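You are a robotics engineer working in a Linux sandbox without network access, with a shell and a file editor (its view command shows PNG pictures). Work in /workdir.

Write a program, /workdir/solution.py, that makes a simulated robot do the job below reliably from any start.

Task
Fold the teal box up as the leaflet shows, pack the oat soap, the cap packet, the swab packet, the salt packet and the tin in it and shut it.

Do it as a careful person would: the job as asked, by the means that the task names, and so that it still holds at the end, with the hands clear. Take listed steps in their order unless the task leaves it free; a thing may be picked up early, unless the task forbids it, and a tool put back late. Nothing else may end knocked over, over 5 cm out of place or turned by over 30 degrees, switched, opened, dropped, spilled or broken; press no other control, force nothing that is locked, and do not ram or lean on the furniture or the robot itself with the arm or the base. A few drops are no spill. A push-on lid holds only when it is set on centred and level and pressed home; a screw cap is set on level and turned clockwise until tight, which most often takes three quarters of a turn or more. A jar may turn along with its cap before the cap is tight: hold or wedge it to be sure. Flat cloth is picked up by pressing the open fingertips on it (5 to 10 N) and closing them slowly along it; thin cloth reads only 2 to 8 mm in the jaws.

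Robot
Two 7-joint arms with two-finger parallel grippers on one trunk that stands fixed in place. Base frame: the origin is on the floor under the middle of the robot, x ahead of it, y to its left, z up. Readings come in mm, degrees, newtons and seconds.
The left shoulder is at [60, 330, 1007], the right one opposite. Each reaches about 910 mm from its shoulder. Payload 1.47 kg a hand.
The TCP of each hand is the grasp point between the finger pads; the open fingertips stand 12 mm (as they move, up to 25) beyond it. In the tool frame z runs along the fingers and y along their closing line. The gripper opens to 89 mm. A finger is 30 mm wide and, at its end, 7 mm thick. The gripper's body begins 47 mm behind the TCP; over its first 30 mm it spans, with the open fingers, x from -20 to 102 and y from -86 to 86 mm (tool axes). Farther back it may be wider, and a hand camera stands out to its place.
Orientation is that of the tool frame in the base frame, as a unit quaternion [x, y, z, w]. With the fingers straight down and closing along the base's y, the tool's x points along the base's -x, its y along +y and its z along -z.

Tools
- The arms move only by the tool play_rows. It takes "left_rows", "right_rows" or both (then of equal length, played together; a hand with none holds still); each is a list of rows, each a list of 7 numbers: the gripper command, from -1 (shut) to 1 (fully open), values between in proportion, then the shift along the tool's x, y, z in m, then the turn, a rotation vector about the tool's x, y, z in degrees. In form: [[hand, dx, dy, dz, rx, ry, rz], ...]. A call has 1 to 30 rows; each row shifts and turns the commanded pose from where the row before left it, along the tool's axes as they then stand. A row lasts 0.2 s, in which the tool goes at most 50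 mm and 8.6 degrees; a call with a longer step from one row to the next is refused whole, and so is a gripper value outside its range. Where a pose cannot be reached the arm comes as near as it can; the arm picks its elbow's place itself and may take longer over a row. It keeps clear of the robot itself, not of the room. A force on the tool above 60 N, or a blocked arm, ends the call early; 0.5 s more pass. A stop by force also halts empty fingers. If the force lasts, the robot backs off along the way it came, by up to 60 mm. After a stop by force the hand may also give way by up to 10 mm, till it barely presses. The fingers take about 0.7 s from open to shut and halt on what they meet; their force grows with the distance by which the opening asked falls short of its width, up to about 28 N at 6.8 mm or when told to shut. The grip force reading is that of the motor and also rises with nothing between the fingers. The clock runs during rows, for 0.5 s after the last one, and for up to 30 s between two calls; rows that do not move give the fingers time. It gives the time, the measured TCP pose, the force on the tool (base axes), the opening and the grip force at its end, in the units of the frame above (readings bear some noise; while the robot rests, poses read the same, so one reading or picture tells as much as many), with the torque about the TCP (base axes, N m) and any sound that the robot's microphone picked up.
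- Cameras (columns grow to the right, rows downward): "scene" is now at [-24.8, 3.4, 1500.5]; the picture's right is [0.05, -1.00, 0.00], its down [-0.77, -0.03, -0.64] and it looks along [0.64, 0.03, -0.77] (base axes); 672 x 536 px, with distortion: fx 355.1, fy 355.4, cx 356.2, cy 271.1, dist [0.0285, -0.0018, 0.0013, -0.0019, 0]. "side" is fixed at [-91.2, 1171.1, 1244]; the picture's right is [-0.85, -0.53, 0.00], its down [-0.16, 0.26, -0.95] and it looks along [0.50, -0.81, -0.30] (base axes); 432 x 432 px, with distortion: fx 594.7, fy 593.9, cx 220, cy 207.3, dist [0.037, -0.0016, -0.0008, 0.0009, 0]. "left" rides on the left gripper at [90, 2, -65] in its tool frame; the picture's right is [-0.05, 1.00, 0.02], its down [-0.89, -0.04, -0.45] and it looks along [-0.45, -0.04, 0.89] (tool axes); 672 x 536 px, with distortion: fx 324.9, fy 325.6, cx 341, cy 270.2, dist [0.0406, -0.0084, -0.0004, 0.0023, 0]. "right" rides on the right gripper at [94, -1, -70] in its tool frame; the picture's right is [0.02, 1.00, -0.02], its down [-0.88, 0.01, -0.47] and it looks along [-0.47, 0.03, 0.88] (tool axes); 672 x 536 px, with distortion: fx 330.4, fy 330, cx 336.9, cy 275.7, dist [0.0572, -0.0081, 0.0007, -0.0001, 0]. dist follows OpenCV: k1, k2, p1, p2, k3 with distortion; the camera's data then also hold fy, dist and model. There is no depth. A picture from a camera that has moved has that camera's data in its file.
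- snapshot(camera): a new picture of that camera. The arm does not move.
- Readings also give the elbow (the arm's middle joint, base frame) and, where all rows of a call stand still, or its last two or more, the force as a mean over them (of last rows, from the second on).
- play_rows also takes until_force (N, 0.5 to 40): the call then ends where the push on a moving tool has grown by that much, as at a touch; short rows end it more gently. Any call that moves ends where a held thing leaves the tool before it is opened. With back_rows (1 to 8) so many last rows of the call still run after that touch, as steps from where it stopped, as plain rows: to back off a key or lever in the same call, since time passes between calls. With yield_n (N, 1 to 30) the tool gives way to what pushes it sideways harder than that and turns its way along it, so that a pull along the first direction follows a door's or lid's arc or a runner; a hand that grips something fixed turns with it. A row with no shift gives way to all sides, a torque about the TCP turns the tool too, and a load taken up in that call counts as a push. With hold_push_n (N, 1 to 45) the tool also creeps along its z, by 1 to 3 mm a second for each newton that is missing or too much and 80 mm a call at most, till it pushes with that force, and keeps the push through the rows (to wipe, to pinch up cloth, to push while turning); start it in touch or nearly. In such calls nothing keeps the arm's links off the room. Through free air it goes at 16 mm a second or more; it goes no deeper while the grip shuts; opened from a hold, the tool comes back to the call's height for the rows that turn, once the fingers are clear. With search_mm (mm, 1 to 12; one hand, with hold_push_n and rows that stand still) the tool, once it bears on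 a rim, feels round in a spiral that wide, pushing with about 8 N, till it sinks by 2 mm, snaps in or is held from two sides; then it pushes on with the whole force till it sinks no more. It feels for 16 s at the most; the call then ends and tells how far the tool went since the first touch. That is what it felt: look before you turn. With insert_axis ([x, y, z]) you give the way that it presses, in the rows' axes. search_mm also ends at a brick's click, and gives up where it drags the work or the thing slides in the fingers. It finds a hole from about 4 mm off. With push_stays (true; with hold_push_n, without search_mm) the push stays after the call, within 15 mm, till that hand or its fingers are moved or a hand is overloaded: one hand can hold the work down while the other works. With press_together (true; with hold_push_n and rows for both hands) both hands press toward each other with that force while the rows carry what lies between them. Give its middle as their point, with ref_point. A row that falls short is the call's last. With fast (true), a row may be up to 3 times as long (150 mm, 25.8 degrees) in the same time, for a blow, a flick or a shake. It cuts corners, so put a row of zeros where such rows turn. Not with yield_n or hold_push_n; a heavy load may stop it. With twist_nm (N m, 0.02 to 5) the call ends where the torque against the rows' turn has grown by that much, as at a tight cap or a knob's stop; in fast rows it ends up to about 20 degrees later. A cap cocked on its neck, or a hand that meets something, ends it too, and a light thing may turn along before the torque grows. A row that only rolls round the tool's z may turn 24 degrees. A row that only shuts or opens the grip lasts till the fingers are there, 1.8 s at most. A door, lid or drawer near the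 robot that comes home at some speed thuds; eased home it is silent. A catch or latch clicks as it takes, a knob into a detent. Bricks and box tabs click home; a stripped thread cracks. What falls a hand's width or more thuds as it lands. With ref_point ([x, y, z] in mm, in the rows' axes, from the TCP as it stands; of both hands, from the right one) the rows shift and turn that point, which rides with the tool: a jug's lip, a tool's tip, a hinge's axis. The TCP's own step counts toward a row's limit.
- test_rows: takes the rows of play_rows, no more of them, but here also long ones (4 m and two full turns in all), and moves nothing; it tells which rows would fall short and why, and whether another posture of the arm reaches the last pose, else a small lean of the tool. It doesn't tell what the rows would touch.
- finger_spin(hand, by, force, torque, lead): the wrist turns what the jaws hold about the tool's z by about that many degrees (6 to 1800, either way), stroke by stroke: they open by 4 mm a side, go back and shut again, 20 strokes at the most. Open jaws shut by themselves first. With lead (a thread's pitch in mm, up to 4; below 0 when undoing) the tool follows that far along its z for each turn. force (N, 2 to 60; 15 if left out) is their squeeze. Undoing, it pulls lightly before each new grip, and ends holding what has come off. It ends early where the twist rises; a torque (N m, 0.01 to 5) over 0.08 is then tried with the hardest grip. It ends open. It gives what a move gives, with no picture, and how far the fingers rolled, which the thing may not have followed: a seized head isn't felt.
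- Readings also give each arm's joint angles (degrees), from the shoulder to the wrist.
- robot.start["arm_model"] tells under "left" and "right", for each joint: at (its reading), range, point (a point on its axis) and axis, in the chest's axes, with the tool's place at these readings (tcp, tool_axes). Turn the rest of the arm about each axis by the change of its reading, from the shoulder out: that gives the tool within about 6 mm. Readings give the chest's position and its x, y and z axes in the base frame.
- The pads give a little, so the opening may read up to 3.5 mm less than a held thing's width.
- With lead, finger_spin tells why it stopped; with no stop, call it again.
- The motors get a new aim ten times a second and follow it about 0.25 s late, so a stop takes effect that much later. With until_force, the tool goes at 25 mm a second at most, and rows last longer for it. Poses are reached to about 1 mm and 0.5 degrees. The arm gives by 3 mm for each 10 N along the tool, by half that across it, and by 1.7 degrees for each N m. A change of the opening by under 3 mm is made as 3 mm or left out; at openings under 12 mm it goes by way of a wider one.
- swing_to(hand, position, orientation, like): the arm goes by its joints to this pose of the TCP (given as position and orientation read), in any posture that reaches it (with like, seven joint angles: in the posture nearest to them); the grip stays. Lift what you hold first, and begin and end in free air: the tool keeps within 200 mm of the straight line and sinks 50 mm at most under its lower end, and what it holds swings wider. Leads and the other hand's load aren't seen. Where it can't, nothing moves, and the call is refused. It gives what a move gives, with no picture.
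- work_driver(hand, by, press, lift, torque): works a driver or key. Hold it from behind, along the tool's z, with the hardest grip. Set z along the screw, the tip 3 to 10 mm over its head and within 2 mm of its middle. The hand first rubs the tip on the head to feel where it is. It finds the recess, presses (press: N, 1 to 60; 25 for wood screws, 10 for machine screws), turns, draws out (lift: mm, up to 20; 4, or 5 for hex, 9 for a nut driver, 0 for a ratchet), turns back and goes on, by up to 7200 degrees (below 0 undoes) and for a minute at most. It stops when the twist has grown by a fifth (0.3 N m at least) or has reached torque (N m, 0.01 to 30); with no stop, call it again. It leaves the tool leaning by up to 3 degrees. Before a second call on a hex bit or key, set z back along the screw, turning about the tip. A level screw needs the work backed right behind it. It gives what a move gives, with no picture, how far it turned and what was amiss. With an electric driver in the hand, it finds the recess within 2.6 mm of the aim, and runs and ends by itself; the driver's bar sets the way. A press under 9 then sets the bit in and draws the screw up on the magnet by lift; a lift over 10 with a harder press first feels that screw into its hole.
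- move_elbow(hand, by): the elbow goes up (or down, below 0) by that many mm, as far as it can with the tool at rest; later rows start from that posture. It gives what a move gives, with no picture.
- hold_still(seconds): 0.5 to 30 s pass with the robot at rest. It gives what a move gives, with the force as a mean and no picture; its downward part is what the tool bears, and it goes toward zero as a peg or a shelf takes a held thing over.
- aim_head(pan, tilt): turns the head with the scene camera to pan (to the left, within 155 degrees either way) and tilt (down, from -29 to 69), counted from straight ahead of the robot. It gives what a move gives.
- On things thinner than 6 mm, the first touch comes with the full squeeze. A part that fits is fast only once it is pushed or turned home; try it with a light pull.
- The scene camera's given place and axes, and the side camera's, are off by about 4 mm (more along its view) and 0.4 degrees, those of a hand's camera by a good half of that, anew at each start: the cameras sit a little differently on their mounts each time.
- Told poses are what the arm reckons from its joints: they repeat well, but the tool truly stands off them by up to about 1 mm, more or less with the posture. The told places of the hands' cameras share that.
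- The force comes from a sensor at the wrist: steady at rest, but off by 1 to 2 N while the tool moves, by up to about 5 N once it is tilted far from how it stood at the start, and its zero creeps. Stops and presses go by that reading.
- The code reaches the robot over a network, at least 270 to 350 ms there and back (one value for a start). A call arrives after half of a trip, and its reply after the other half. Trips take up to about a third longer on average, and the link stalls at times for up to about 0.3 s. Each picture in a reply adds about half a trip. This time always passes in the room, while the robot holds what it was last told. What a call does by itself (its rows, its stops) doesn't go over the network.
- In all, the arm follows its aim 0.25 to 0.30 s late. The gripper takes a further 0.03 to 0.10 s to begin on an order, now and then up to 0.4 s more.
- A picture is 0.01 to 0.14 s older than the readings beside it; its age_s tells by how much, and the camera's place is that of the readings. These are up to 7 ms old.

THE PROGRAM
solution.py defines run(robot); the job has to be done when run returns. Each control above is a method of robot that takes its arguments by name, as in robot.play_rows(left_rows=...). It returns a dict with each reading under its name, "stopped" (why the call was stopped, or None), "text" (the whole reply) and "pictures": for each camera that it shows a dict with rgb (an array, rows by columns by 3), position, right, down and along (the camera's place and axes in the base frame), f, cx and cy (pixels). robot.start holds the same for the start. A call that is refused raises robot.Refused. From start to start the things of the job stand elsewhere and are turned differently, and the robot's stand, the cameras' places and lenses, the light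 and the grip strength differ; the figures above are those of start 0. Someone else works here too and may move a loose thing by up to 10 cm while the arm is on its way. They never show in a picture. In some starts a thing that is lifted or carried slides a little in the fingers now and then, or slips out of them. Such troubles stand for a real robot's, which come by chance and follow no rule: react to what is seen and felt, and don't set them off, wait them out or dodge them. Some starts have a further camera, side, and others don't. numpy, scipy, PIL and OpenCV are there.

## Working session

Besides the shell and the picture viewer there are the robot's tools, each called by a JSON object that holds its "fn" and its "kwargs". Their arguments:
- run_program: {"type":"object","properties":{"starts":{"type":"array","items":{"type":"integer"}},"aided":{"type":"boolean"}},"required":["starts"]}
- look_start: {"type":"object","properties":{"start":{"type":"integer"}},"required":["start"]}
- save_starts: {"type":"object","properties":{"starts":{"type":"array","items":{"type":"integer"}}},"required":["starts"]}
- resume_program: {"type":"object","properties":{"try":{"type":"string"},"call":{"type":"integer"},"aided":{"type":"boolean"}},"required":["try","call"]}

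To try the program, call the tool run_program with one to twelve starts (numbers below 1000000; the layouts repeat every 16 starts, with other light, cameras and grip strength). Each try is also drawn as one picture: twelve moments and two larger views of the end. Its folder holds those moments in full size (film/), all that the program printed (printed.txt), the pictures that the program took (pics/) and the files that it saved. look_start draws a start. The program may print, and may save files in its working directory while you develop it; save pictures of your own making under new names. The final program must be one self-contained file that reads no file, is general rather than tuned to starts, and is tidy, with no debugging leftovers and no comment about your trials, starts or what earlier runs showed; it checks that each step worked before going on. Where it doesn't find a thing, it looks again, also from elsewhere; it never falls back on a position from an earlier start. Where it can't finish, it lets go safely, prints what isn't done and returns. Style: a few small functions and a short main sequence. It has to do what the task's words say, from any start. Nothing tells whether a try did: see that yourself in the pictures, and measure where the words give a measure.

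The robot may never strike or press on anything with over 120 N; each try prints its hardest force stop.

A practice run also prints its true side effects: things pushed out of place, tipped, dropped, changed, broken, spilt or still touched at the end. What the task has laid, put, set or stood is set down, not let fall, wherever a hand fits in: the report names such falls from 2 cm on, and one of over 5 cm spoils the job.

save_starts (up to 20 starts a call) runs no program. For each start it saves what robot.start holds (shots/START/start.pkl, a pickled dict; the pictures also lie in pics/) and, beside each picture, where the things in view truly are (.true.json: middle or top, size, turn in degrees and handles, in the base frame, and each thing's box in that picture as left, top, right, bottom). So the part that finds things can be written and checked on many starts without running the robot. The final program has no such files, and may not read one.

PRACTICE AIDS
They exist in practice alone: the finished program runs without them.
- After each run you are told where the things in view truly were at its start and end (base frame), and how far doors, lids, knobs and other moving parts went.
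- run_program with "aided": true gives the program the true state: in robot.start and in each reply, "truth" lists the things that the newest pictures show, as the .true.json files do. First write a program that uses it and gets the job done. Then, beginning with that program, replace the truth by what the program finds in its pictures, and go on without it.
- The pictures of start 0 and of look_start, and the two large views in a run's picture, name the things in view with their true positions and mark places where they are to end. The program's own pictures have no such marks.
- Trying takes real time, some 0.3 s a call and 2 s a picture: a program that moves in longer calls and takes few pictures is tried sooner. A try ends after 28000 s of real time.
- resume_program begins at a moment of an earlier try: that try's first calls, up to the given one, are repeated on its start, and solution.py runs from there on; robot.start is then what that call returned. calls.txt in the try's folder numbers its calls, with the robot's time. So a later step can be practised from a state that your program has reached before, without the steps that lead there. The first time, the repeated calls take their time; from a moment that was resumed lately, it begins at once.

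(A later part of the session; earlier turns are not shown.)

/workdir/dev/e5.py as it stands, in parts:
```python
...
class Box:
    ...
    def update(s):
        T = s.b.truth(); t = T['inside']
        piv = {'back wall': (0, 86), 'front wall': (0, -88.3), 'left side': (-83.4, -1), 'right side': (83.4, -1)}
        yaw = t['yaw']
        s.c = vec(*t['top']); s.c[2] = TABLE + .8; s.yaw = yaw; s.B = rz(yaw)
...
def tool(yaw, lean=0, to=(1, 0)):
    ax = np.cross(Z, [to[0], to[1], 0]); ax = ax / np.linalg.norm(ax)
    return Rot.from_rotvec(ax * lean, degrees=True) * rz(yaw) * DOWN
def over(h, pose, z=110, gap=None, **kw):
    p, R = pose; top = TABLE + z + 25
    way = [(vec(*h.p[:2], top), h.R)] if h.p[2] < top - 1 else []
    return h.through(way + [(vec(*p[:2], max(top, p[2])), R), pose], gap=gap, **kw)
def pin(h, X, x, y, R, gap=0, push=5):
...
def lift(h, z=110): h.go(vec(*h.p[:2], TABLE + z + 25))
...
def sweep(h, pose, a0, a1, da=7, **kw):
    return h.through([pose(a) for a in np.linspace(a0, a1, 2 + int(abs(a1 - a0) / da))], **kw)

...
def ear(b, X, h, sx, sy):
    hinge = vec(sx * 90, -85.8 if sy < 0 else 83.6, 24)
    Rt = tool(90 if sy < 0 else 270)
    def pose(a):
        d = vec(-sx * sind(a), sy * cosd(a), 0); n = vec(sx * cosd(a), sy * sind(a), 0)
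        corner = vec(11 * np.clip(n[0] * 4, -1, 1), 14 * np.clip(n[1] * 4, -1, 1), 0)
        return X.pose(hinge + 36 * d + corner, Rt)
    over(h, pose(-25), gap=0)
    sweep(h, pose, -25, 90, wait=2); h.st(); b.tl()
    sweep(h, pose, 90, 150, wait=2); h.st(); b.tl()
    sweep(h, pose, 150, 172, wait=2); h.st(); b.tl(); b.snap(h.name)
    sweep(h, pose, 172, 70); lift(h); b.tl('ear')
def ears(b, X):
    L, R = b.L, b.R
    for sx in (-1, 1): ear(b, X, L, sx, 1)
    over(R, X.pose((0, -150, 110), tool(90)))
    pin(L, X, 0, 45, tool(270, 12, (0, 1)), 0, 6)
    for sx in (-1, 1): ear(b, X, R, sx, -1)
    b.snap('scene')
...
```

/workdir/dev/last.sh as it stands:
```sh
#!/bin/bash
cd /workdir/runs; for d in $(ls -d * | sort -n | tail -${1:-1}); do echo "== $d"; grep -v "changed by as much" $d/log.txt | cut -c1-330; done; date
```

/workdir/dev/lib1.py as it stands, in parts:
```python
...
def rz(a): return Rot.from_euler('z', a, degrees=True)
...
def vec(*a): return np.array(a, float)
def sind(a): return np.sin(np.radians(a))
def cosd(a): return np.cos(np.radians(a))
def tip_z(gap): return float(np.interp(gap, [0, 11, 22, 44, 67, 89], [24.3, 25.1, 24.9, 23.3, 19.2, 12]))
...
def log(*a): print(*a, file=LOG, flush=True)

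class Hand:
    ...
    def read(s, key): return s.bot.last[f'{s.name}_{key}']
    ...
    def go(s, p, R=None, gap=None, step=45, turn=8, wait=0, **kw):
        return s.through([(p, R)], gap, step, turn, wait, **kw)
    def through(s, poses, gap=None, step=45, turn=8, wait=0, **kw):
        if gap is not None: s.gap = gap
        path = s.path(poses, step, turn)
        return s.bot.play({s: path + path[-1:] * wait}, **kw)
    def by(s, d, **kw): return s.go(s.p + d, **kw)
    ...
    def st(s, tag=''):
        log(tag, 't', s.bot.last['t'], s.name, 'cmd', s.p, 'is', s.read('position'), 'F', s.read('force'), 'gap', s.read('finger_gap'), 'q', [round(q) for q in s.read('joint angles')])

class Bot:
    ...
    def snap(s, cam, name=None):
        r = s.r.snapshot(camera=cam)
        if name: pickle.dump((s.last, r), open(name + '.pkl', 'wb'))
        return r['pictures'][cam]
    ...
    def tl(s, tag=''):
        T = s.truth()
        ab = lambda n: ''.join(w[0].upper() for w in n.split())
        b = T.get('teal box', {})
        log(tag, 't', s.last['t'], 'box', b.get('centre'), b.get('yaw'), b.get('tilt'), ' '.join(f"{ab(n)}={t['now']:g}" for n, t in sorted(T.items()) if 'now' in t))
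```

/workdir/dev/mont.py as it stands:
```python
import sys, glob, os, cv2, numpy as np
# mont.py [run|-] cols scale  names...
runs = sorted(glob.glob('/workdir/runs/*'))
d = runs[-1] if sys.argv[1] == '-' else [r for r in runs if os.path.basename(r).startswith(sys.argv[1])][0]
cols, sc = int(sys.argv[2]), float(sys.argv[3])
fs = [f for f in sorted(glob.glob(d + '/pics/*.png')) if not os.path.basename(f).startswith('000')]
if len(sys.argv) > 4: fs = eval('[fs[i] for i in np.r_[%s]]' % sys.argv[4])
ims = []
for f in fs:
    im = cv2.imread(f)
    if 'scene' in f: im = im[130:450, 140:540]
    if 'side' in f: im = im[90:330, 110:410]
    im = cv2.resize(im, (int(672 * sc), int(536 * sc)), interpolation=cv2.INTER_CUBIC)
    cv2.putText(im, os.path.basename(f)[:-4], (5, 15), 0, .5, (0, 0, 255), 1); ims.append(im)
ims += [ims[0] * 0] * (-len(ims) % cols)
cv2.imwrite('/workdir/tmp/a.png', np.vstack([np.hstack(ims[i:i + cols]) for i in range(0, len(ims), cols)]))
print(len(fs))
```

```bash
/workdir/dev/last.sh | sed 's/cmd.*is/is/'; python3 /workdir/dev/mont.py - 4 .65
```

```text
== 008_start12
pin t 16.5 left is [433.9, 58.7, 766.1] F [-2.6, 1.3, 7.7] gap 70.8 q [23, 19, 12, 130, -8, 31, 44]
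 t 16.5 box [436.0, -2.0, 747.0] 2.0 0 BW=-0 FW=0 LBE=0 LLW=0 LS=0 L=0 RBE=0 RLW=0 RS=0
drag t 19.0 left is [419.8, 58.5, 766.4] F [2.9, -0.1, 5.9] gap 70.4 q [24, 18, 12, 133, -8, 30, 47]
 t 19.0 box [424.0, -3.0, 747.0] 3.0 0 BW=0 FW=0 LBE=0 LLW=0 LS=0 L=-0 RBE=0 RLW=0 RS=0
=== done start 20.5
pin t 28.6 right is [528.6, -33.2, 772.0] F [-2.7, -1.6, 8.0] gap 0.0 q [20, 29, 9, 115, 18, 30, 11]
 t 28.6 box [424.0, -2.0, 747.0] 3.0 0 BW=0 FW=0 IW=-0 LBE=0 LLW=0 RBE=0 RFE=0 RS=-0 WT=-0
 t 32.4 left is [269.3, 44.5, 729.7] F [0.3, 0.3, -0.2] gap 30.0 q [-33, -46, 115, 161, -11, -2, 103]
 t 38.3 left is [381.7, 47.8, 933.9] F [-1.1, -0.7, -0.4] gap 30.0 q [-6, -32, 57, 153, -16, 21, 68]
rolled t 38.3 box [467.0, -1.0, 823.0] 5.0 59 BW=19 FW=2.4 IW=-0 LBE=0 LS=6.8 RBE=0 RFE=3.1 RS=57.5 WT=-0
down t 46.1 box [429.0, 1.0, 768.0] 2.0 15 BW=5.1 FW=0.9 IW=-0 LBE=0 LS=1.3 RBE=0 RFE=1.3 RS=14.7 WT=-0
free t 48.4 box [426.0, 0.0, 747.0] 1.0 0 BW=1.9 FW=-0.1 LBE=0.8 LFE=-0 LLW=-0 LS=0.8 RBE=0 RFE=1.2 RS=21.6
pin t 58.9 left is [390.8, 62.2, 774.5] F [-4.1, 3.4, 14.2] gap 0.0 q [8, 12, 29, 145, 21, 17, 107]
 t 60.9 right is [579.8, -20.7, 776.2] F [-0.1, -0.2, 0.4] gap 30.0 q [26, 46, 4, 80, 2, 63, 27]
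 t 63.2 right is [555.7, -21.8, 800.5] F [3.2, -0.6, 2.4] gap 30.0 q [27, 39, 4, 88, 2, 62, 28]
 t 63.2 box [426.0, -1.0, 747.0] 1.0 0 BW=1.9 FW=0 LBE=0.8 LLW=-0 LS=0.8 L=-2 RBE=0 RFE=1.2 RS=58.3
 t 67.1 right is [501.0, -22.8, 793.9] F [4.1, -0.2, 2.1] gap 30.0 q [28, 32, 6, 102, 3, 55, 30]
 t 67.1 box [426.0, -1.0, 747.0] 1.0 0 BW=1.6 FW=-0 LBE=0.8 LS=0.8 L=-2 RBE=-4.2 RFE=-4.2 RS=140 WT=-0
 t 73.5 box [426.0, -2.0, 747.0] 1.0 0 BW=1.5 FW=-0 LBE=0.8 LLW=-0 LS=0.8 L=-2 RBE=-1.1 RFE=-1 RS=76.5
pin t 86.4 right is [456.9, -59.1, 775.2] F [-3.8, -2.1, 12.0] gap 0.0 q [31, 18, 1, 132, 30, 26, 94]
 t 92.3 left is [343.1, 27.5, 782.0] F [-1.2, 0.8, 3.7] gap 30.0 q [-46, -33, 105, 155, -22, 1, 89]
 t 92.3 box [427.0, 0.0, 747.0] 0.0 0 BW=1.3 FW=0 IW=0 LBE=-3.2 LFE=-3.2 LS=139.3 RFE=-1 RS=76.4 WT=-0
 t 98.2 box [427.0, 0.0, 747.0] 0.0 0 BW=1.3 FW=0 IW=0 LBE=-1.4 LFE=-1 LS=75.9 RFE=-1 RS=76.4 WT=-0
=== done sides 98.2
 t 106.8 left is [372.5, 99.0, 795.6] F [-0.2, 0.9, 0.0] gap 0.0 q [-8, 5, 44, 146, -7, 31, 132]
 t 106.8 box [427.0, 0.0, 747.0] 0.0 0 BW=1.3 FW=0 IW=0 LBE=93.7 LFE=-1 LS=87.1 RFE=-1 RS=76.4 WT=-0
 t 110.0 left is [365.2, 67.1, 795.3] F [0.4, 0.3, -0.1] gap 0.0 q [-4, 8, 44, 142, -11, 32, 139]
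 t 110.0 box [427.0, 0.0, 747.0] 0.0 0 BW=1.3 FW=0 IW=0 LBE=146.3 LFE=-1 LS=72.1 RFE=-1 RS=76.4 WT=-0
 t 112.3 left is [352.8, 56.6, 795.1] F [0.6, 0.2, 0.0] gap 0.0 q [-3, 8, 45, 143, -10, 32, 141]
 t 112.3 box [427.0, 0.0, 747.0] 0.0 0 BW=1.3 FW=0 IW=0 LBE=163.4 LFE=-1 LS=64.3 RFE=-1 RS=76.4 WT=-0
ear t 118.1 box [427.0, 0.0, 747.0] 0.0 0 BW=1.3 FW=0 IW=0 LBE=89.8 LFE=-1 LS=64.3 RFE=-1 RS=76.4 WT=-0
 t 125.4 left is [480.5, 98.7, 795.5] F [0.3, 0.6, 0.1] gap 0.0 q [-8, 22, 37, 125, -21, 39, 134]
 t 125.4 box [427.0, 0.0, 747.0] 0.0 0 BW=1.3 FW=0 IW=0 LBE=89.8 LFE=-1 RBE=95 RFE=-1 RS=85.7 WT=-0
 t 128.7 left is [487.2, 67.7, 795.0] F [-0.2, 0.2, -0.3] gap 0.0 q [-3, 25, 36, 120, -22, 41, 137]
 t 128.7 box [427.0, 0.0, 747.0] 0.0 0 BW=1.3 FW=0 IW=0 LBE=89.8 LFE=-1 RBE=144.1 RFE=-1 RS=70 WT=-0
 t 131.0 left is [500.5, 56.9, 795.3] F [0.1, 0.3, 0.3] gap 0.0 q [-1, 28, 34, 116, -23, 43, 138]
 t 131.0 box [427.0, 0.0, 747.0] 0.0 0 BW=1.3 FW=0 IW=0 LFE=-1 LS=64.3 RBE=162.7 RFE=-1 RS=64.6 WT=-0
ear t 136.9 box [427.0, 0.0, 747.0] 0.0 0 BW=1.3 FW=0 IW=0 LFE=-1 LS=64.3 RBE=89.3 RFE=-1 RS=64.6 WT=-0
pin t 145.4 left is [427.1, 51.2, 774.2] F [-4.2, 2.7, 13.3] gap 0.0 q [-4, 20, 38, 137, -5, 22, 126]
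   !! stops so far: 1, the hardest at 233 N stopped in row 5 (right hand): the force on the tool passed its limit at 233 N (the readings are from after the stop); the commanded pose is now the measured one
   !! stops so far: 1, the hardest at 233 N
 t 152.3 right is [374.1, -98.9, 795.8] F [-0.4, -0.8, 1.3] gap 0.0 q [32, 3, 4, 146, -1, 31, 127]
 t 152.3 box [471.0, 40.0, 747.0] 18.0 0 BW=1.9 FW=0 IW=0 LBE=89.4 LFE=-2.1 LS=37.8 RBE=88.9 RS=64.6 WT=0
   !! stops so far: 1, the hardest at 233 N
 t 155.6 right is [366.8, -68.5, 795.4] F [0.2, -0.1, 0.1] gap 0.0 q [34, 6, 6, 143, -1, 31, 132]
 t 155.6 box [479.0, 57.0, 747.0] 18.0 0 BW=1.9 FW=0 IW=0 LBE=89.4 LFE=-1.5 LS=58.4 RBE=88.8 RS=64.6 WT=0
   !! stops so far: 1, the hardest at 233 N
 t 157.9 right is [353.8, -57.2, 795.5] F [0.1, -0.1, 0.3] gap 0.0 q [36, 5, 7, 143, -2, 31, 134]
 t 157.9 box [479.0, 57.0, 747.0] 18.0 0 BW=1.9 FW=0 IW=0 LBE=89.4 LFE=-1.5 LS=58.4 RBE=88.8 RS=64.6 WT=0
   !! stops so far: 1, the hardest at 233 N
   !! stops so far: 1, the hardest at 233 N
ear t 163.8 box [479.0, 57.0, 747.0] 18.0 0 BW=1.9 FW=0 IW=0 LBE=89.4 LFE=-1.5 LS=58.4 RBE=88.8 RS=64.6 WT=0
   !! stops so far: 1, the hardest at 233 N
   !! stops so far: 1, the hardest at 233 N
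 t 171.1 right is [482.6, -99.9, 795.5] F [0.0, 0.1, 0.1] gap 0.0 q [28, 17, 1, 126, 0, 36, 119]
 t 171.1 box [479.0, 57.0, 747.0] 18.0 0 BW=1.9 FW=-0 IW=0 LBE=89.4 LFE=-1.5 LS=58.4 RBE=88.8 RS=64.6 WT=0
   !! stops so far: 1, the hardest at 233 N
 t 174.4 right is [489.3, -69.0, 796.4] F [-0.1, -0.1, 0.0] gap 0.0 q [30, 20, 1, 121, -1, 38, 122]
 t 174.4 box [479.0, 57.0, 747.0] 18.0 0 BW=1.9 FW=-0 IW=0 LBE=89.4 LFE=-1.5 LS=58.4 RBE=88.8 RFE=-1 WT=0
   !! stops so far: 1, the hardest at 233 N
 t 176.7 right is [502.4, -57.6, 796.0] F [0.1, 0.0, 0.0] gap 0.0 q [30, 23, 1, 117, -1, 40, 123]
 t 176.7 box [479.0, 57.0, 747.0] 18.0 0 BW=1.9 FW=-0 IW=0 LBE=89.4 LFE=-1.5 LS=58.4 RBE=88.8 RFE=-1 WT=0
   !! stops so far: 1, the hardest at 233 N
   !! stops so far: 1, the hardest at 233 N
ear t 182.5 box [479.0, 57.0, 747.0] 18.0 0 BW=1.9 FW=0 IW=0 LBE=89.4 LFE=-1.5 LS=58.4 RBE=88.8 RS=64.6 WT=0
=== done ears 182.5
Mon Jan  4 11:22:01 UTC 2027
11
```

View /workdir/tmp/a.png

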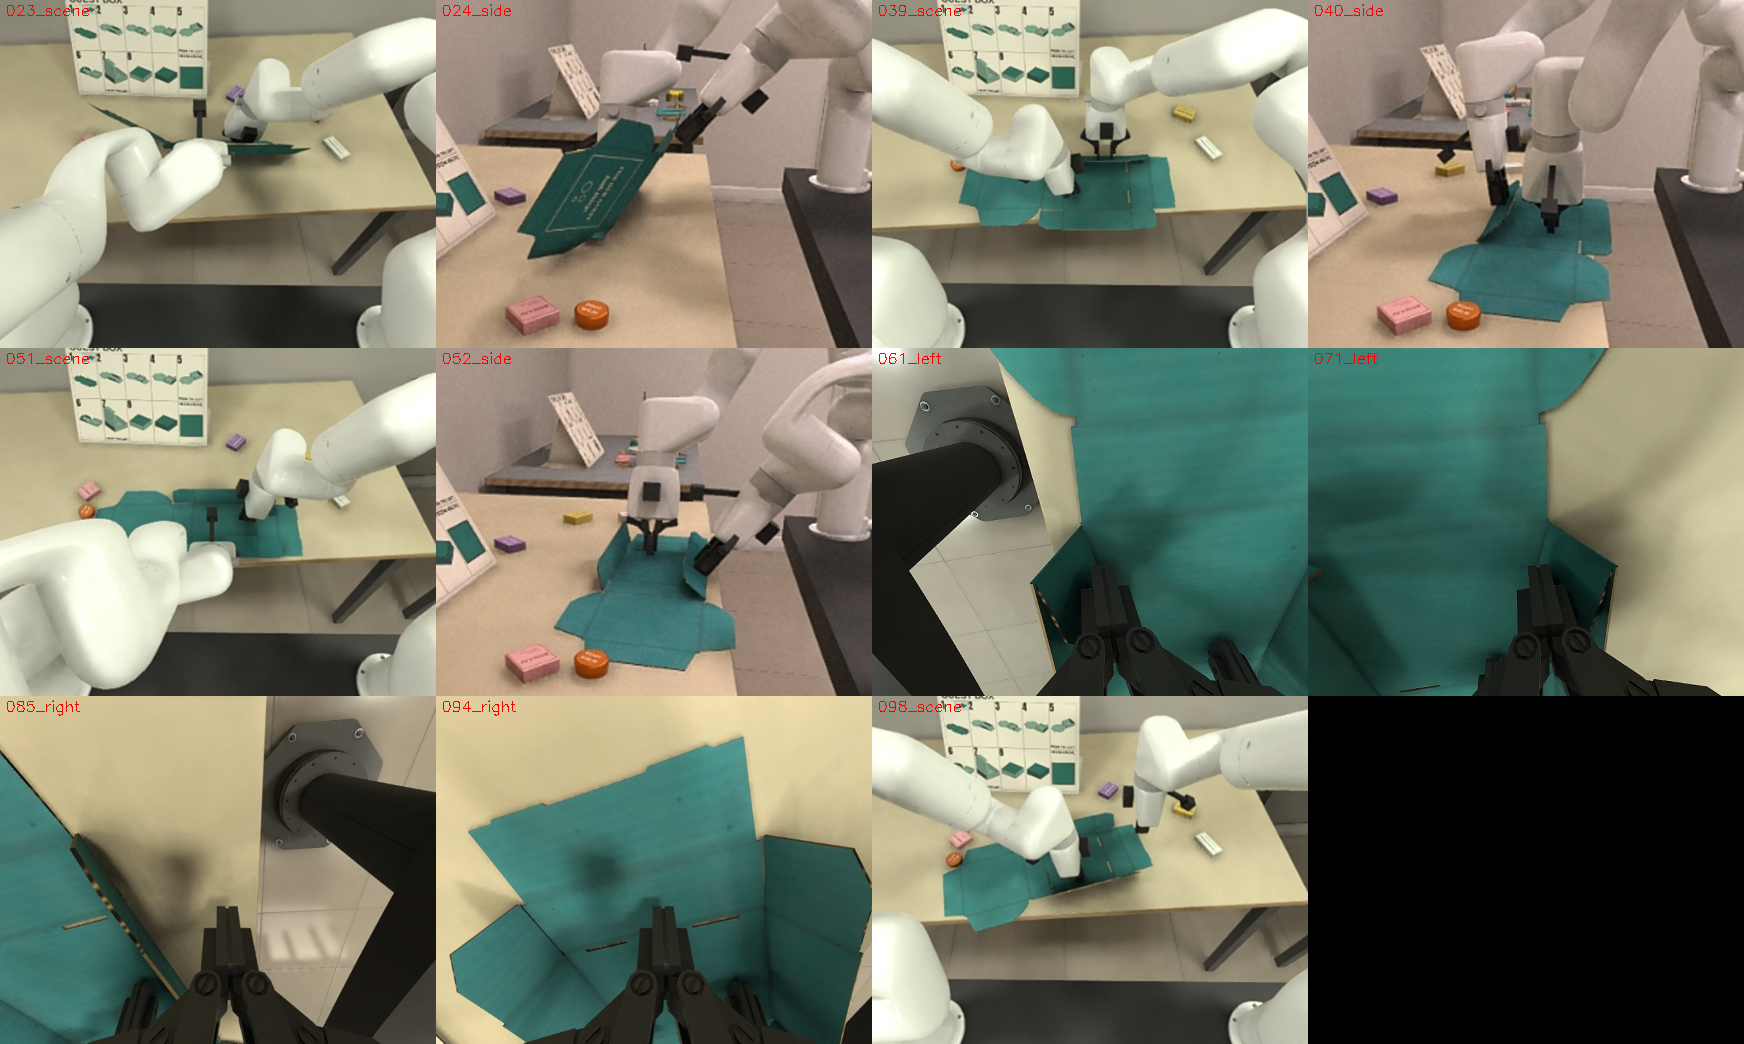

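```bash
cd /workdir/dev; grep -n " 136.9\| 145.4" ../runs/008*/calls.txt; python3 - <<'EOF'
s=open('e5.py').read()
s=s[:s.index("def ears(b, X)")]
s=s.replace("""    return h.through(way + [(vec(*p[:2], max(top, p[2])), R), pose], gap=gap, **kw)""",
"""    if gap is not None: h.gap = gap
    mid = vec(*p[:2], max(TABLE + 95, p[2]))
    n = int(np.ceil((mid[2] - p[2]) / 12))
    return h.through(way + [(vec(*p[:2], max(top, p[2])), R), (mid, R)] + [(mid + (p - mid) * i / n, R) for i in range(1, n + 1)], **kw)""")
s=s.replace("over(h, pose(-25), gap=0)\n    sweep(h, pose, -25, 90, wait=2); h.st(); b.tl()\n    sweep(h, pose, 90, 150, wait=2); h.st(); b.tl()\n    sweep(h, pose, 150, 172, wait=2); h.st(); b.tl(); b.snap(h.name)",
"p, Rr = pose(0); over(h, (p + X.B.apply([sx * 32, 0, 0]), Rr), gap=0)\n    sweep(h, pose, 0, 172, 12, step=12); b.tl()")
s=s.replace("sweep(h, pose, 172, 70)","sweep(h, pose, 172, 70, 15)")
s+='''
def ears2(b, X):
    L, R = b.L, b.R
    for sx in (-1, 1): ear(b, X, R, sx, -1)
    for sx in (1, -1):
        over(R, X.pose((sx * 135, -55, 24), tool(90)))
        R.through([X.pose((sx * 95, -55, 24), tool(90))], step=10); b.tl()
        R.through([X.pose((sx * 125, -55, 24), tool(90))], step=10); lift(R); b.tl('raised')
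def out(b, X):
    L, R = b.L, b.R
    L.by([0, 0, 2])
    L.go(L.p + [-62, 0, 0], rz(7) * L.R, step=4, wait=2); L.st('drag'); L.by([0, 0, -2]); b.tl(); X.update(); b.snap('scene')
def precrease(b, X, h, x, hy, sy, r, a1):
    Rt = tool(180, 40, (-1, 0)); up = -Rt.apply(Z)
    pose = lambda a: X.pose(vec(x, hy + sy * r * cosd(a), r * sind(a)) - 15 * up, Rt, (15, 6.5 * sy, tip_z(0)))
    p, Rr = pose(-np.degrees(10 / r))
    over(h, (p + X.B.apply([-25, 0, 0]), Rr), gap=0); h.go(p, step=10); h.st()
    sweep(h, pose, 0, a1, 600 / r, wait=1); h.st(); b.tl('pre'); b.snap('side')
    sweep(h, pose, a1, 10, 600 / r); h.by(X.B.apply([-30, 0, 0])); b.tl('rest')
def front(b, X):
    L, R = b.L, b.R
    precrease(b, X, R, -79, -88.3, -1, 92, 60)
def roll(b, X):
    L, R = b.L, b.R
    gap = 40; Rt = tool(180)
    lead = (0, -gap / 2 - 6.5, tip_z(gap)); inner = (0, -gap / 2, tip_z(gap))
    pose = lambda a: X.pose((0, -88.3 - 109 * cosd(a) - 6, 109 * sind(a) - 20), Rt, lead)
    over(R, X.pose((0, -210, 25), Rt, lead), gap=gap)
    sweep(R, pose, 28, 60, 5, wait=1); R.st(); b.tl()
    sweep(R, pose, 60, 90, 5, wait=1); R.st(); b.tl(); b.snap('scene'); b.snap('right')
    pose = lambda a: X.pose((0, -86.5 + 34 * sind(a), 57 + 34 * cosd(a)), Rt, lead)
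    sweep(R, pose, 0, 45, 10, wait=1); R.st(); b.tl()
    sweep(R, pose, 45, 90, 10, wait=1); R.st(); b.tl(); b.snap('right')
    for y, z in ((-57, 50), (-57, 40), (-58, 30), (-60, 22)):
        R.through([X.pose((0, y, z), Rt, inner)], step=5, wait=1); R.st(); b.tl()
    b.snap('right')
    R.through([X.pose((0, -84, 18), Rt, (0, 0, 25))], gap=22, step=2, wait=2); R.st(); b.tl()
    R.through([X.pose((0, -85.5, 18), Rt, (0, 0, 25))], gap=0, step=5, wait=4); R.st(); b.tl(); b.snap('right')
    R.by([0, 0, 0], gap=30, wait=3); b.tl('open'); lift(R); b.tl(); b.snap('right'); b.snap('scene')
TABLE = 746.2
def run(robot):
    b = Bot(robot); X = Box(b)
    b.L.p = b.L.p - [0, 0, 6]
    for f in (ears2, out, front, roll):
        f(b, X); log('=== done', f.__name__, b.last['t'])
'''
open('e5.py','w').write(s)
EOF
cat lib1.py e5.py > ../solution.py
```

```text
55:55 136.9 s play_rows
59:59 145.4 s play_rows
```

{"fn": "resume_program", "kwargs": {"try": "008_start12", "call": 59, "aided": true}}

```text
start 12: the program ran to its end; ended at 231 s after 46 calls; force stops 0; side effects: guest box is still touched; picture: runs/009_start12/film.png
truly, at the start (base frame, mm): teal box middle [436.0, -2.0, 747.0], turned 2.0 degrees; oat soap middle [665.0, -271.0, 756.0], turned 60.0 degrees; teal box inside top [436.0, -1.0, 748.0], turned 2.0 degrees; cap packet middle [547.0, 392.0, 755.0], turned 48.0 degrees; swab packet middle [532.0, -316.0, 755.0], turned 29.0 degrees; salt packet middle [751.0, -38.0, 755.0], turned 144.0 degrees; tin middle [474.0, 375.0, 755.0], turned 161.0 degrees; teal box inner wall middle [440.0, -175.0, 747.0], turned to -0.0 degrees (shut 90.0, open 0.0); teal box right front ear middle [549.0, -113.0, 747.0], turned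 to -0.0 degrees (shut 90.0, open 0.0); teal box wall top middle [440.0, -146.0, 747.0], turned to -0.0 degrees (shut 90.0, open 0.0); teal box front wall middle [439.0, -116.0, 747.0], turned to -0.0 degrees (shut 90.0, open 0.0); teal box lid middle [430.0, 222.0, 747.0], turned to 0.0 degrees (shut 90.0, open 0.0); teal box back wall middle [433.0, 112.0, 747.0], turned to -0.0 degrees (shut 90.0, open 0.0); teal box left lid wing middle [328.0, 224.0, 747.0], turned to 0.0 degrees (shut 90.0, open 0.0); teal box right lid wing middle [531.0, 229.0, 747.0], turned to 0.0 degrees (shut 90.0, open 0.0); teal box right side middle [546.0, 1.0, 747.0], turned to -0.0 degrees (shut 90.0, open 0.0)
truly, at the end (base frame, mm): teal box middle [378.0, -3.0, 747.0], turned 2.0 degrees; oat soap middle [665.0, -271.0, 756.0], turned 60.0 degrees; teal box inside top [378.0, -2.0, 748.0], turned 2.0 degrees; cap packet middle [547.0, 392.0, 755.0], turned 48.0 degrees; swab packet middle [532.0, -316.0, 755.0], turned 29.0 degrees; salt packet middle [751.0, -38.0, 755.0], turned 144.0 degrees; tin middle [474.0, 379.0, 755.0], turned 161.0 degrees; teal box left back ear middle [313.0, 80.0, 779.0], turned to 89.6 degrees (shut 90.0, open 0.0); teal box back wall middle [373.0, 111.0, 748.0], turned to 2.0 degrees (shut 90.0, open 0.0); teal box right back ear middle [436.0, 84.0, 779.0], turned to 89.1 degrees (shut 90.0, open 0.0); teal box left side middle [288.0, -6.0, 773.0], turned to 76.4 degrees (shut 90.0, open 0.0); teal box right side middle [467.0, 0.0, 773.0], turned to 76.9 degrees (shut 90.0, open 0.0); teal box left front ear middle [319.0, -92.0, 780.0], turned to 85.5 degrees (shut 90.0, open 0.0); teal box right front ear middle [442.0, -88.0, 779.0],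 turned to 84.6 degrees (shut 90.0, open 0.0); teal box front wall middle [382.0, -117.0, 747.0], turned to 0.0 degrees (shut 90.0, open 0.0); teal box wall top middle [383.0, -147.0, 747.0], turned to -0.0 degrees (shut 90.0, open 0.0)
truly, parts that move: teal box inner wall turns from 90 (shut) to 0 (open) degrees: -0 at the start, -0 to -0 on the way, 0 at the end; teal box right front ear turns from 90 (shut) to 0 (open) degrees: -0 at the start, -5.2 to 163.1 on the way, 84.6 at the end; teal box wall top turns from 90 (shut) to 0 (open) degrees: -0 at the start, -0 to -0 on the way, -0 at the end; teal box front wall turns from 90 (shut) to 0 (open) degrees: -0 at the start, -0.1 to 2.4 on the way, 0 at the end; teal box lid turns from 90 (shut) to 0 (open) degrees: 0 at the start, -2.5 to 0 on the way, -2.5 at the end; teal box back wall turns from 90 (shut) to 0 (open) degrees: -0 at the start, -0 to 19 on the way, 2 at the end; teal box left lid wing turns from 90 (shut) to 0 (open) degrees: 0 at the start, 0 to 0 on the way, -0 at the end; teal box right lid wing turns from 90 (shut) to 0 (open) degrees: 0 at the start, 0 to 1.3 on the way, 1.3 at the end
```

```bash
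/workdir/dev/last.sh | sed 's/cmd.*is/is/; s/ q \[.*//'; python3 /workdir/dev/mont.py - 5 .55
```

```text
== 009_start12
 t 152.8 box [428.0, -1.0, 747.0] 0.0 0 BW=1.4 FW=0 IW=0 LBE=89.8 LFE=164.4 LS=63.8 RBE=89.3 RS=64.6 WT=-0
ear t 156.5 box [428.0, -1.0, 747.0] 0.0 0 BW=1.4 FW=0 IW=0 LBE=89.8 LFE=85.7 LS=63.8 RBE=89.3 RS=64.6 WT=-0
 t 164.0 box [428.0, -1.0, 747.0] 0.0 0 BW=1.4 FW=0 LBE=89.8 LFE=85.7 LS=63.8 RBE=89.3 RFE=163.1 RS=65.9 WT=-0
ear t 168.6 box [428.0, -1.0, 747.0] 0.0 0 BW=1.4 FW=0 LBE=89.8 LFE=85.7 LS=63.8 RBE=89.3 RFE=84.8 RS=65.4 WT=-0
 t 172.6 box [428.0, -2.0, 747.0] 0.0 0 BW=1.4 FW=0 LBE=89.8 LFE=85.7 LS=63.8 RBE=89.3 RFE=84.8 RS=91.5 WT=-0
raised t 176.2 box [428.0, -2.0, 747.0] -1.0 0 BW=1.4 FW=0 LBE=89.8 LFE=85.7 LS=63.8 L=-1.8 RBE=89.3 RFE=84.8 RS=77.2
 t 181.0 box [428.0, -2.0, 747.0] 0.0 0 BW=1.4 FW=-0 LBE=89.8 LFE=85.7 LS=91.5 RBE=89.3 RFE=84.8 RS=77.1 WT=-0
raised t 183.7 box [428.0, -2.0, 747.0] 0.0 0 BW=1.5 FW=-0 LBE=89.8 LFE=85.7 LS=76.6 L=-1.9 RBE=89.3 RFE=84.8 RS=77.1
=== done ears2 183.7
drag t 189.3 left is [367.8, 50.9, 774.4] F [3.2, 0.4, 6.5] gap 0.0
 t 190.3 box [378.0, -2.0, 747.0] 2.0 0 BW=2 FW=0 LBE=89.6 LFE=85.5 LS=76.4 L=-2.5 RBE=89.1 RFE=84.6 RS=76.9
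=== done out 190.3
   !! right hand out of reach, approached as far as the arm can: row 12 (row 12: joint 4 at its end (1 is at the shoulder); short by 4.0 mm and 2.0 degrees)
   !! right hand out of reach, approached as far as the arm can: row 2 (row 2: joint 4 at its end (1 is at the shoulder); short by 11.0 mm and 0.0 degrees)
 t 195.6 right is [268.5, -176.3, 872.3] F [0.2, -0.2, -0.2] gap 0.0
   !! right hand out of reach, approached as far as the arm can: row 1 (row 1: joint 4 at its end (1 is at the shoulder); short by 40.0 mm and 3.0 degrees)
 t 196.7 right is [269.3, -175.7, 868.8] F [0.1, 0.2, 0.0] gap 0.0
pre t 196.7 box [377.0, -3.0, 747.0] 2.0 0 BW=2 IW=0 LBE=89.6 LFE=85.5 LS=76.4 RBE=89.1 RFE=84.6 RS=76.9 WT=0
rest t 201.7 box [377.0, -3.0, 747.0] 2.0 0 BW=2 FW=0 IW=0 LBE=89.6 LFE=85.5 LS=76.4 RBE=89.1 RS=76.9 WT=-0
=== done front 201.7
   !! right hand out of reach, approached as far as the arm can: row 1 (row 1: joint 4 at its end (1 is at the shoulder); short by 37.0 mm and 0.0 degrees)
 t 206.6 right is [382.8, -175.6, 845.1] F [0.2, 0.1, -0.2] gap 40.0
 t 206.6 box [377.0, -3.0, 747.0] 2.0 0 BW=2 FW=0 IW=0 LBE=89.6 LFE=85.5 LS=76.4 RBE=89.1 RS=76.9 WT=-0
 t 209.3 right is [380.4, -120.8, 858.7] F [0.2, 0.0, -0.1] gap 40.0
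 t 209.3 box [377.0, -3.0, 747.0] 2.0 0 BW=2 FW=0 LBE=89.6 LFE=85.5 LS=76.4 RBE=89.1 RFE=84.6 RS=76.9 WT=-0
 t 212.5 right is [379.7, -89.1, 851.1] F [0.3, 0.2, 0.0] gap 40.0
 t 212.5 box [378.0, -3.0, 747.0] 2.0 0 BW=2 FW=0 LBE=89.6 LFE=85.5 LS=76.4 RBE=89.1 RFE=84.6 RS=76.9 WT=-0
 t 214.8 right is [379.3, -79.7, 827.6] F [0.1, 0.0, 0.1] gap 40.0
 t 214.8 box [378.0, -3.0, 747.0] 2.0 0 BW=2 FW=0 LBE=89.6 LFE=85.5 LS=76.4 RBE=89.1 RFE=84.6 RS=76.9 WT=-0
 t 216.8 right is [378.8, -77.6, 819.8] F [0.1, 0.0, 0.1] gap 40.0
 t 216.8 box [378.0, -3.0, 747.0] 2.0 0 BW=2 FW=0 LBE=89.6 LFE=85.5 LS=76.4 RBE=89.1 RFE=84.6 RS=76.9 WT=-0
 t 218.3 right is [379.2, -77.6, 810.0] F [0.0, 0.0, 0.0] gap 40.0
 t 218.3 box [378.0, -3.0, 747.0] 2.0 0 BW=2 FW=0 LBE=89.6 LFE=85.5 LS=76.4 RBE=89.1 RFE=84.6 RS=76.9 WT=-0
 t 219.9 right is [378.8, -78.8, 800.2] F [0.3, 0.0, -0.2] gap 40.0
 t 219.9 box [378.0, -3.0, 747.0] 2.0 0 BW=2 FW=0 IW=0 LBE=89.6 LFE=85.5 LS=76.4 RBE=89.1 RFE=84.6 WT=-0
 t 221.4 right is [378.6, -80.3, 792.3] F [0.2, 0.2, 0.0] gap 40.0
 t 221.4 box [378.0, -3.0, 747.0] 2.0 0 BW=2 FW=0 IW=0 LBE=89.6 LFE=85.5 LS=76.4 RBE=89.1 RFE=84.6 WT=-0
 t 223.8 right is [378.7, -84.3, 789.6] F [0.1, 0.0, 0.0] gap 22.0
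 t 223.8 box [378.0, -3.0, 747.0] 2.0 0 BW=2 FW=0 IW=0 LBE=89.6 LFE=85.5 LS=76.4 RBE=89.1 RFE=84.6 WT=-0
 t 225.6 right is [378.8, -86.1, 789.6] F [0.1, 0.0, 0.1] gap 0.0
 t 225.6 box [378.0, -3.0, 747.0] 2.0 0 BW=2 FW=0 IW=0 LBE=89.6 LFE=85.5 LS=76.4 RBE=89.1 RFE=84.6 WT=-0
open t 228.2 box [378.0, -3.0, 747.0] 2.0 0 BW=2 FW=0 IW=0 LBE=89.6 LFE=85.5 LS=76.4 RBE=89.1 RFE=84.6 WT=-0
 t 229.7 box [378.0, -3.0, 747.0] 2.0 0 BW=2 FW=0 LBE=89.6 LFE=85.5 LS=76.4 RBE=89.1 RFE=84.6 RS=76.9 WT=-0
=== done roll 229.7
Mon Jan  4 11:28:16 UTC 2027
9
```

View /workdir/tmp/a.png

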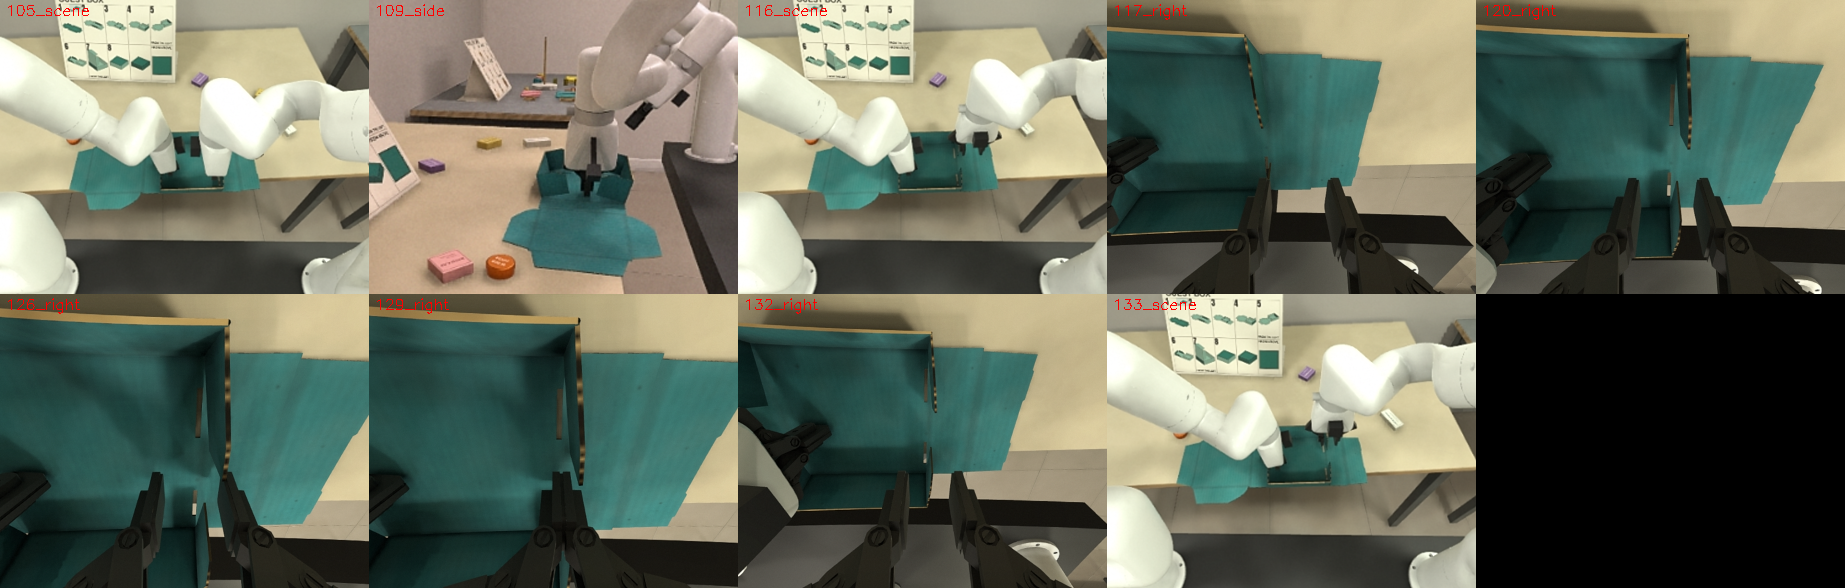

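```bash
cd /workdir/dev; grep -n " 183.7" ../runs/009*/calls.txt; python3 - <<'EOF'
s=open('e5.py').read()
s=s.replace("L.go(L.p + [-62, 0, 0], rz(7) * L.R, step=4, wait=2)","L.go(L.p + [-66, 70, 0], rz(7) * L.R, step=8, wait=2)").replace("    L.by([0, 0, 2])\n","").replace("L.by([0, 0, -2]); ","")
s=s.replace("precrease(b, X, R, -79, -88.3, -1, 92, 60)","precrease(b, X, R, -80, -88.3, -1, 72, 55)")
s=s.replace("(ears2, out, front, roll)","(out, front, roll)").replace("sweep(R, pose, 28, 60","sweep(R, pose, 24, 60").replace("(0, -210, 25)","(0, -210, 18)")
open('e5.py','w').write(s)
EOF
cat lib1.py e5.py > ../solution.py
```

```text
75:75 183.7 s play_rows
```

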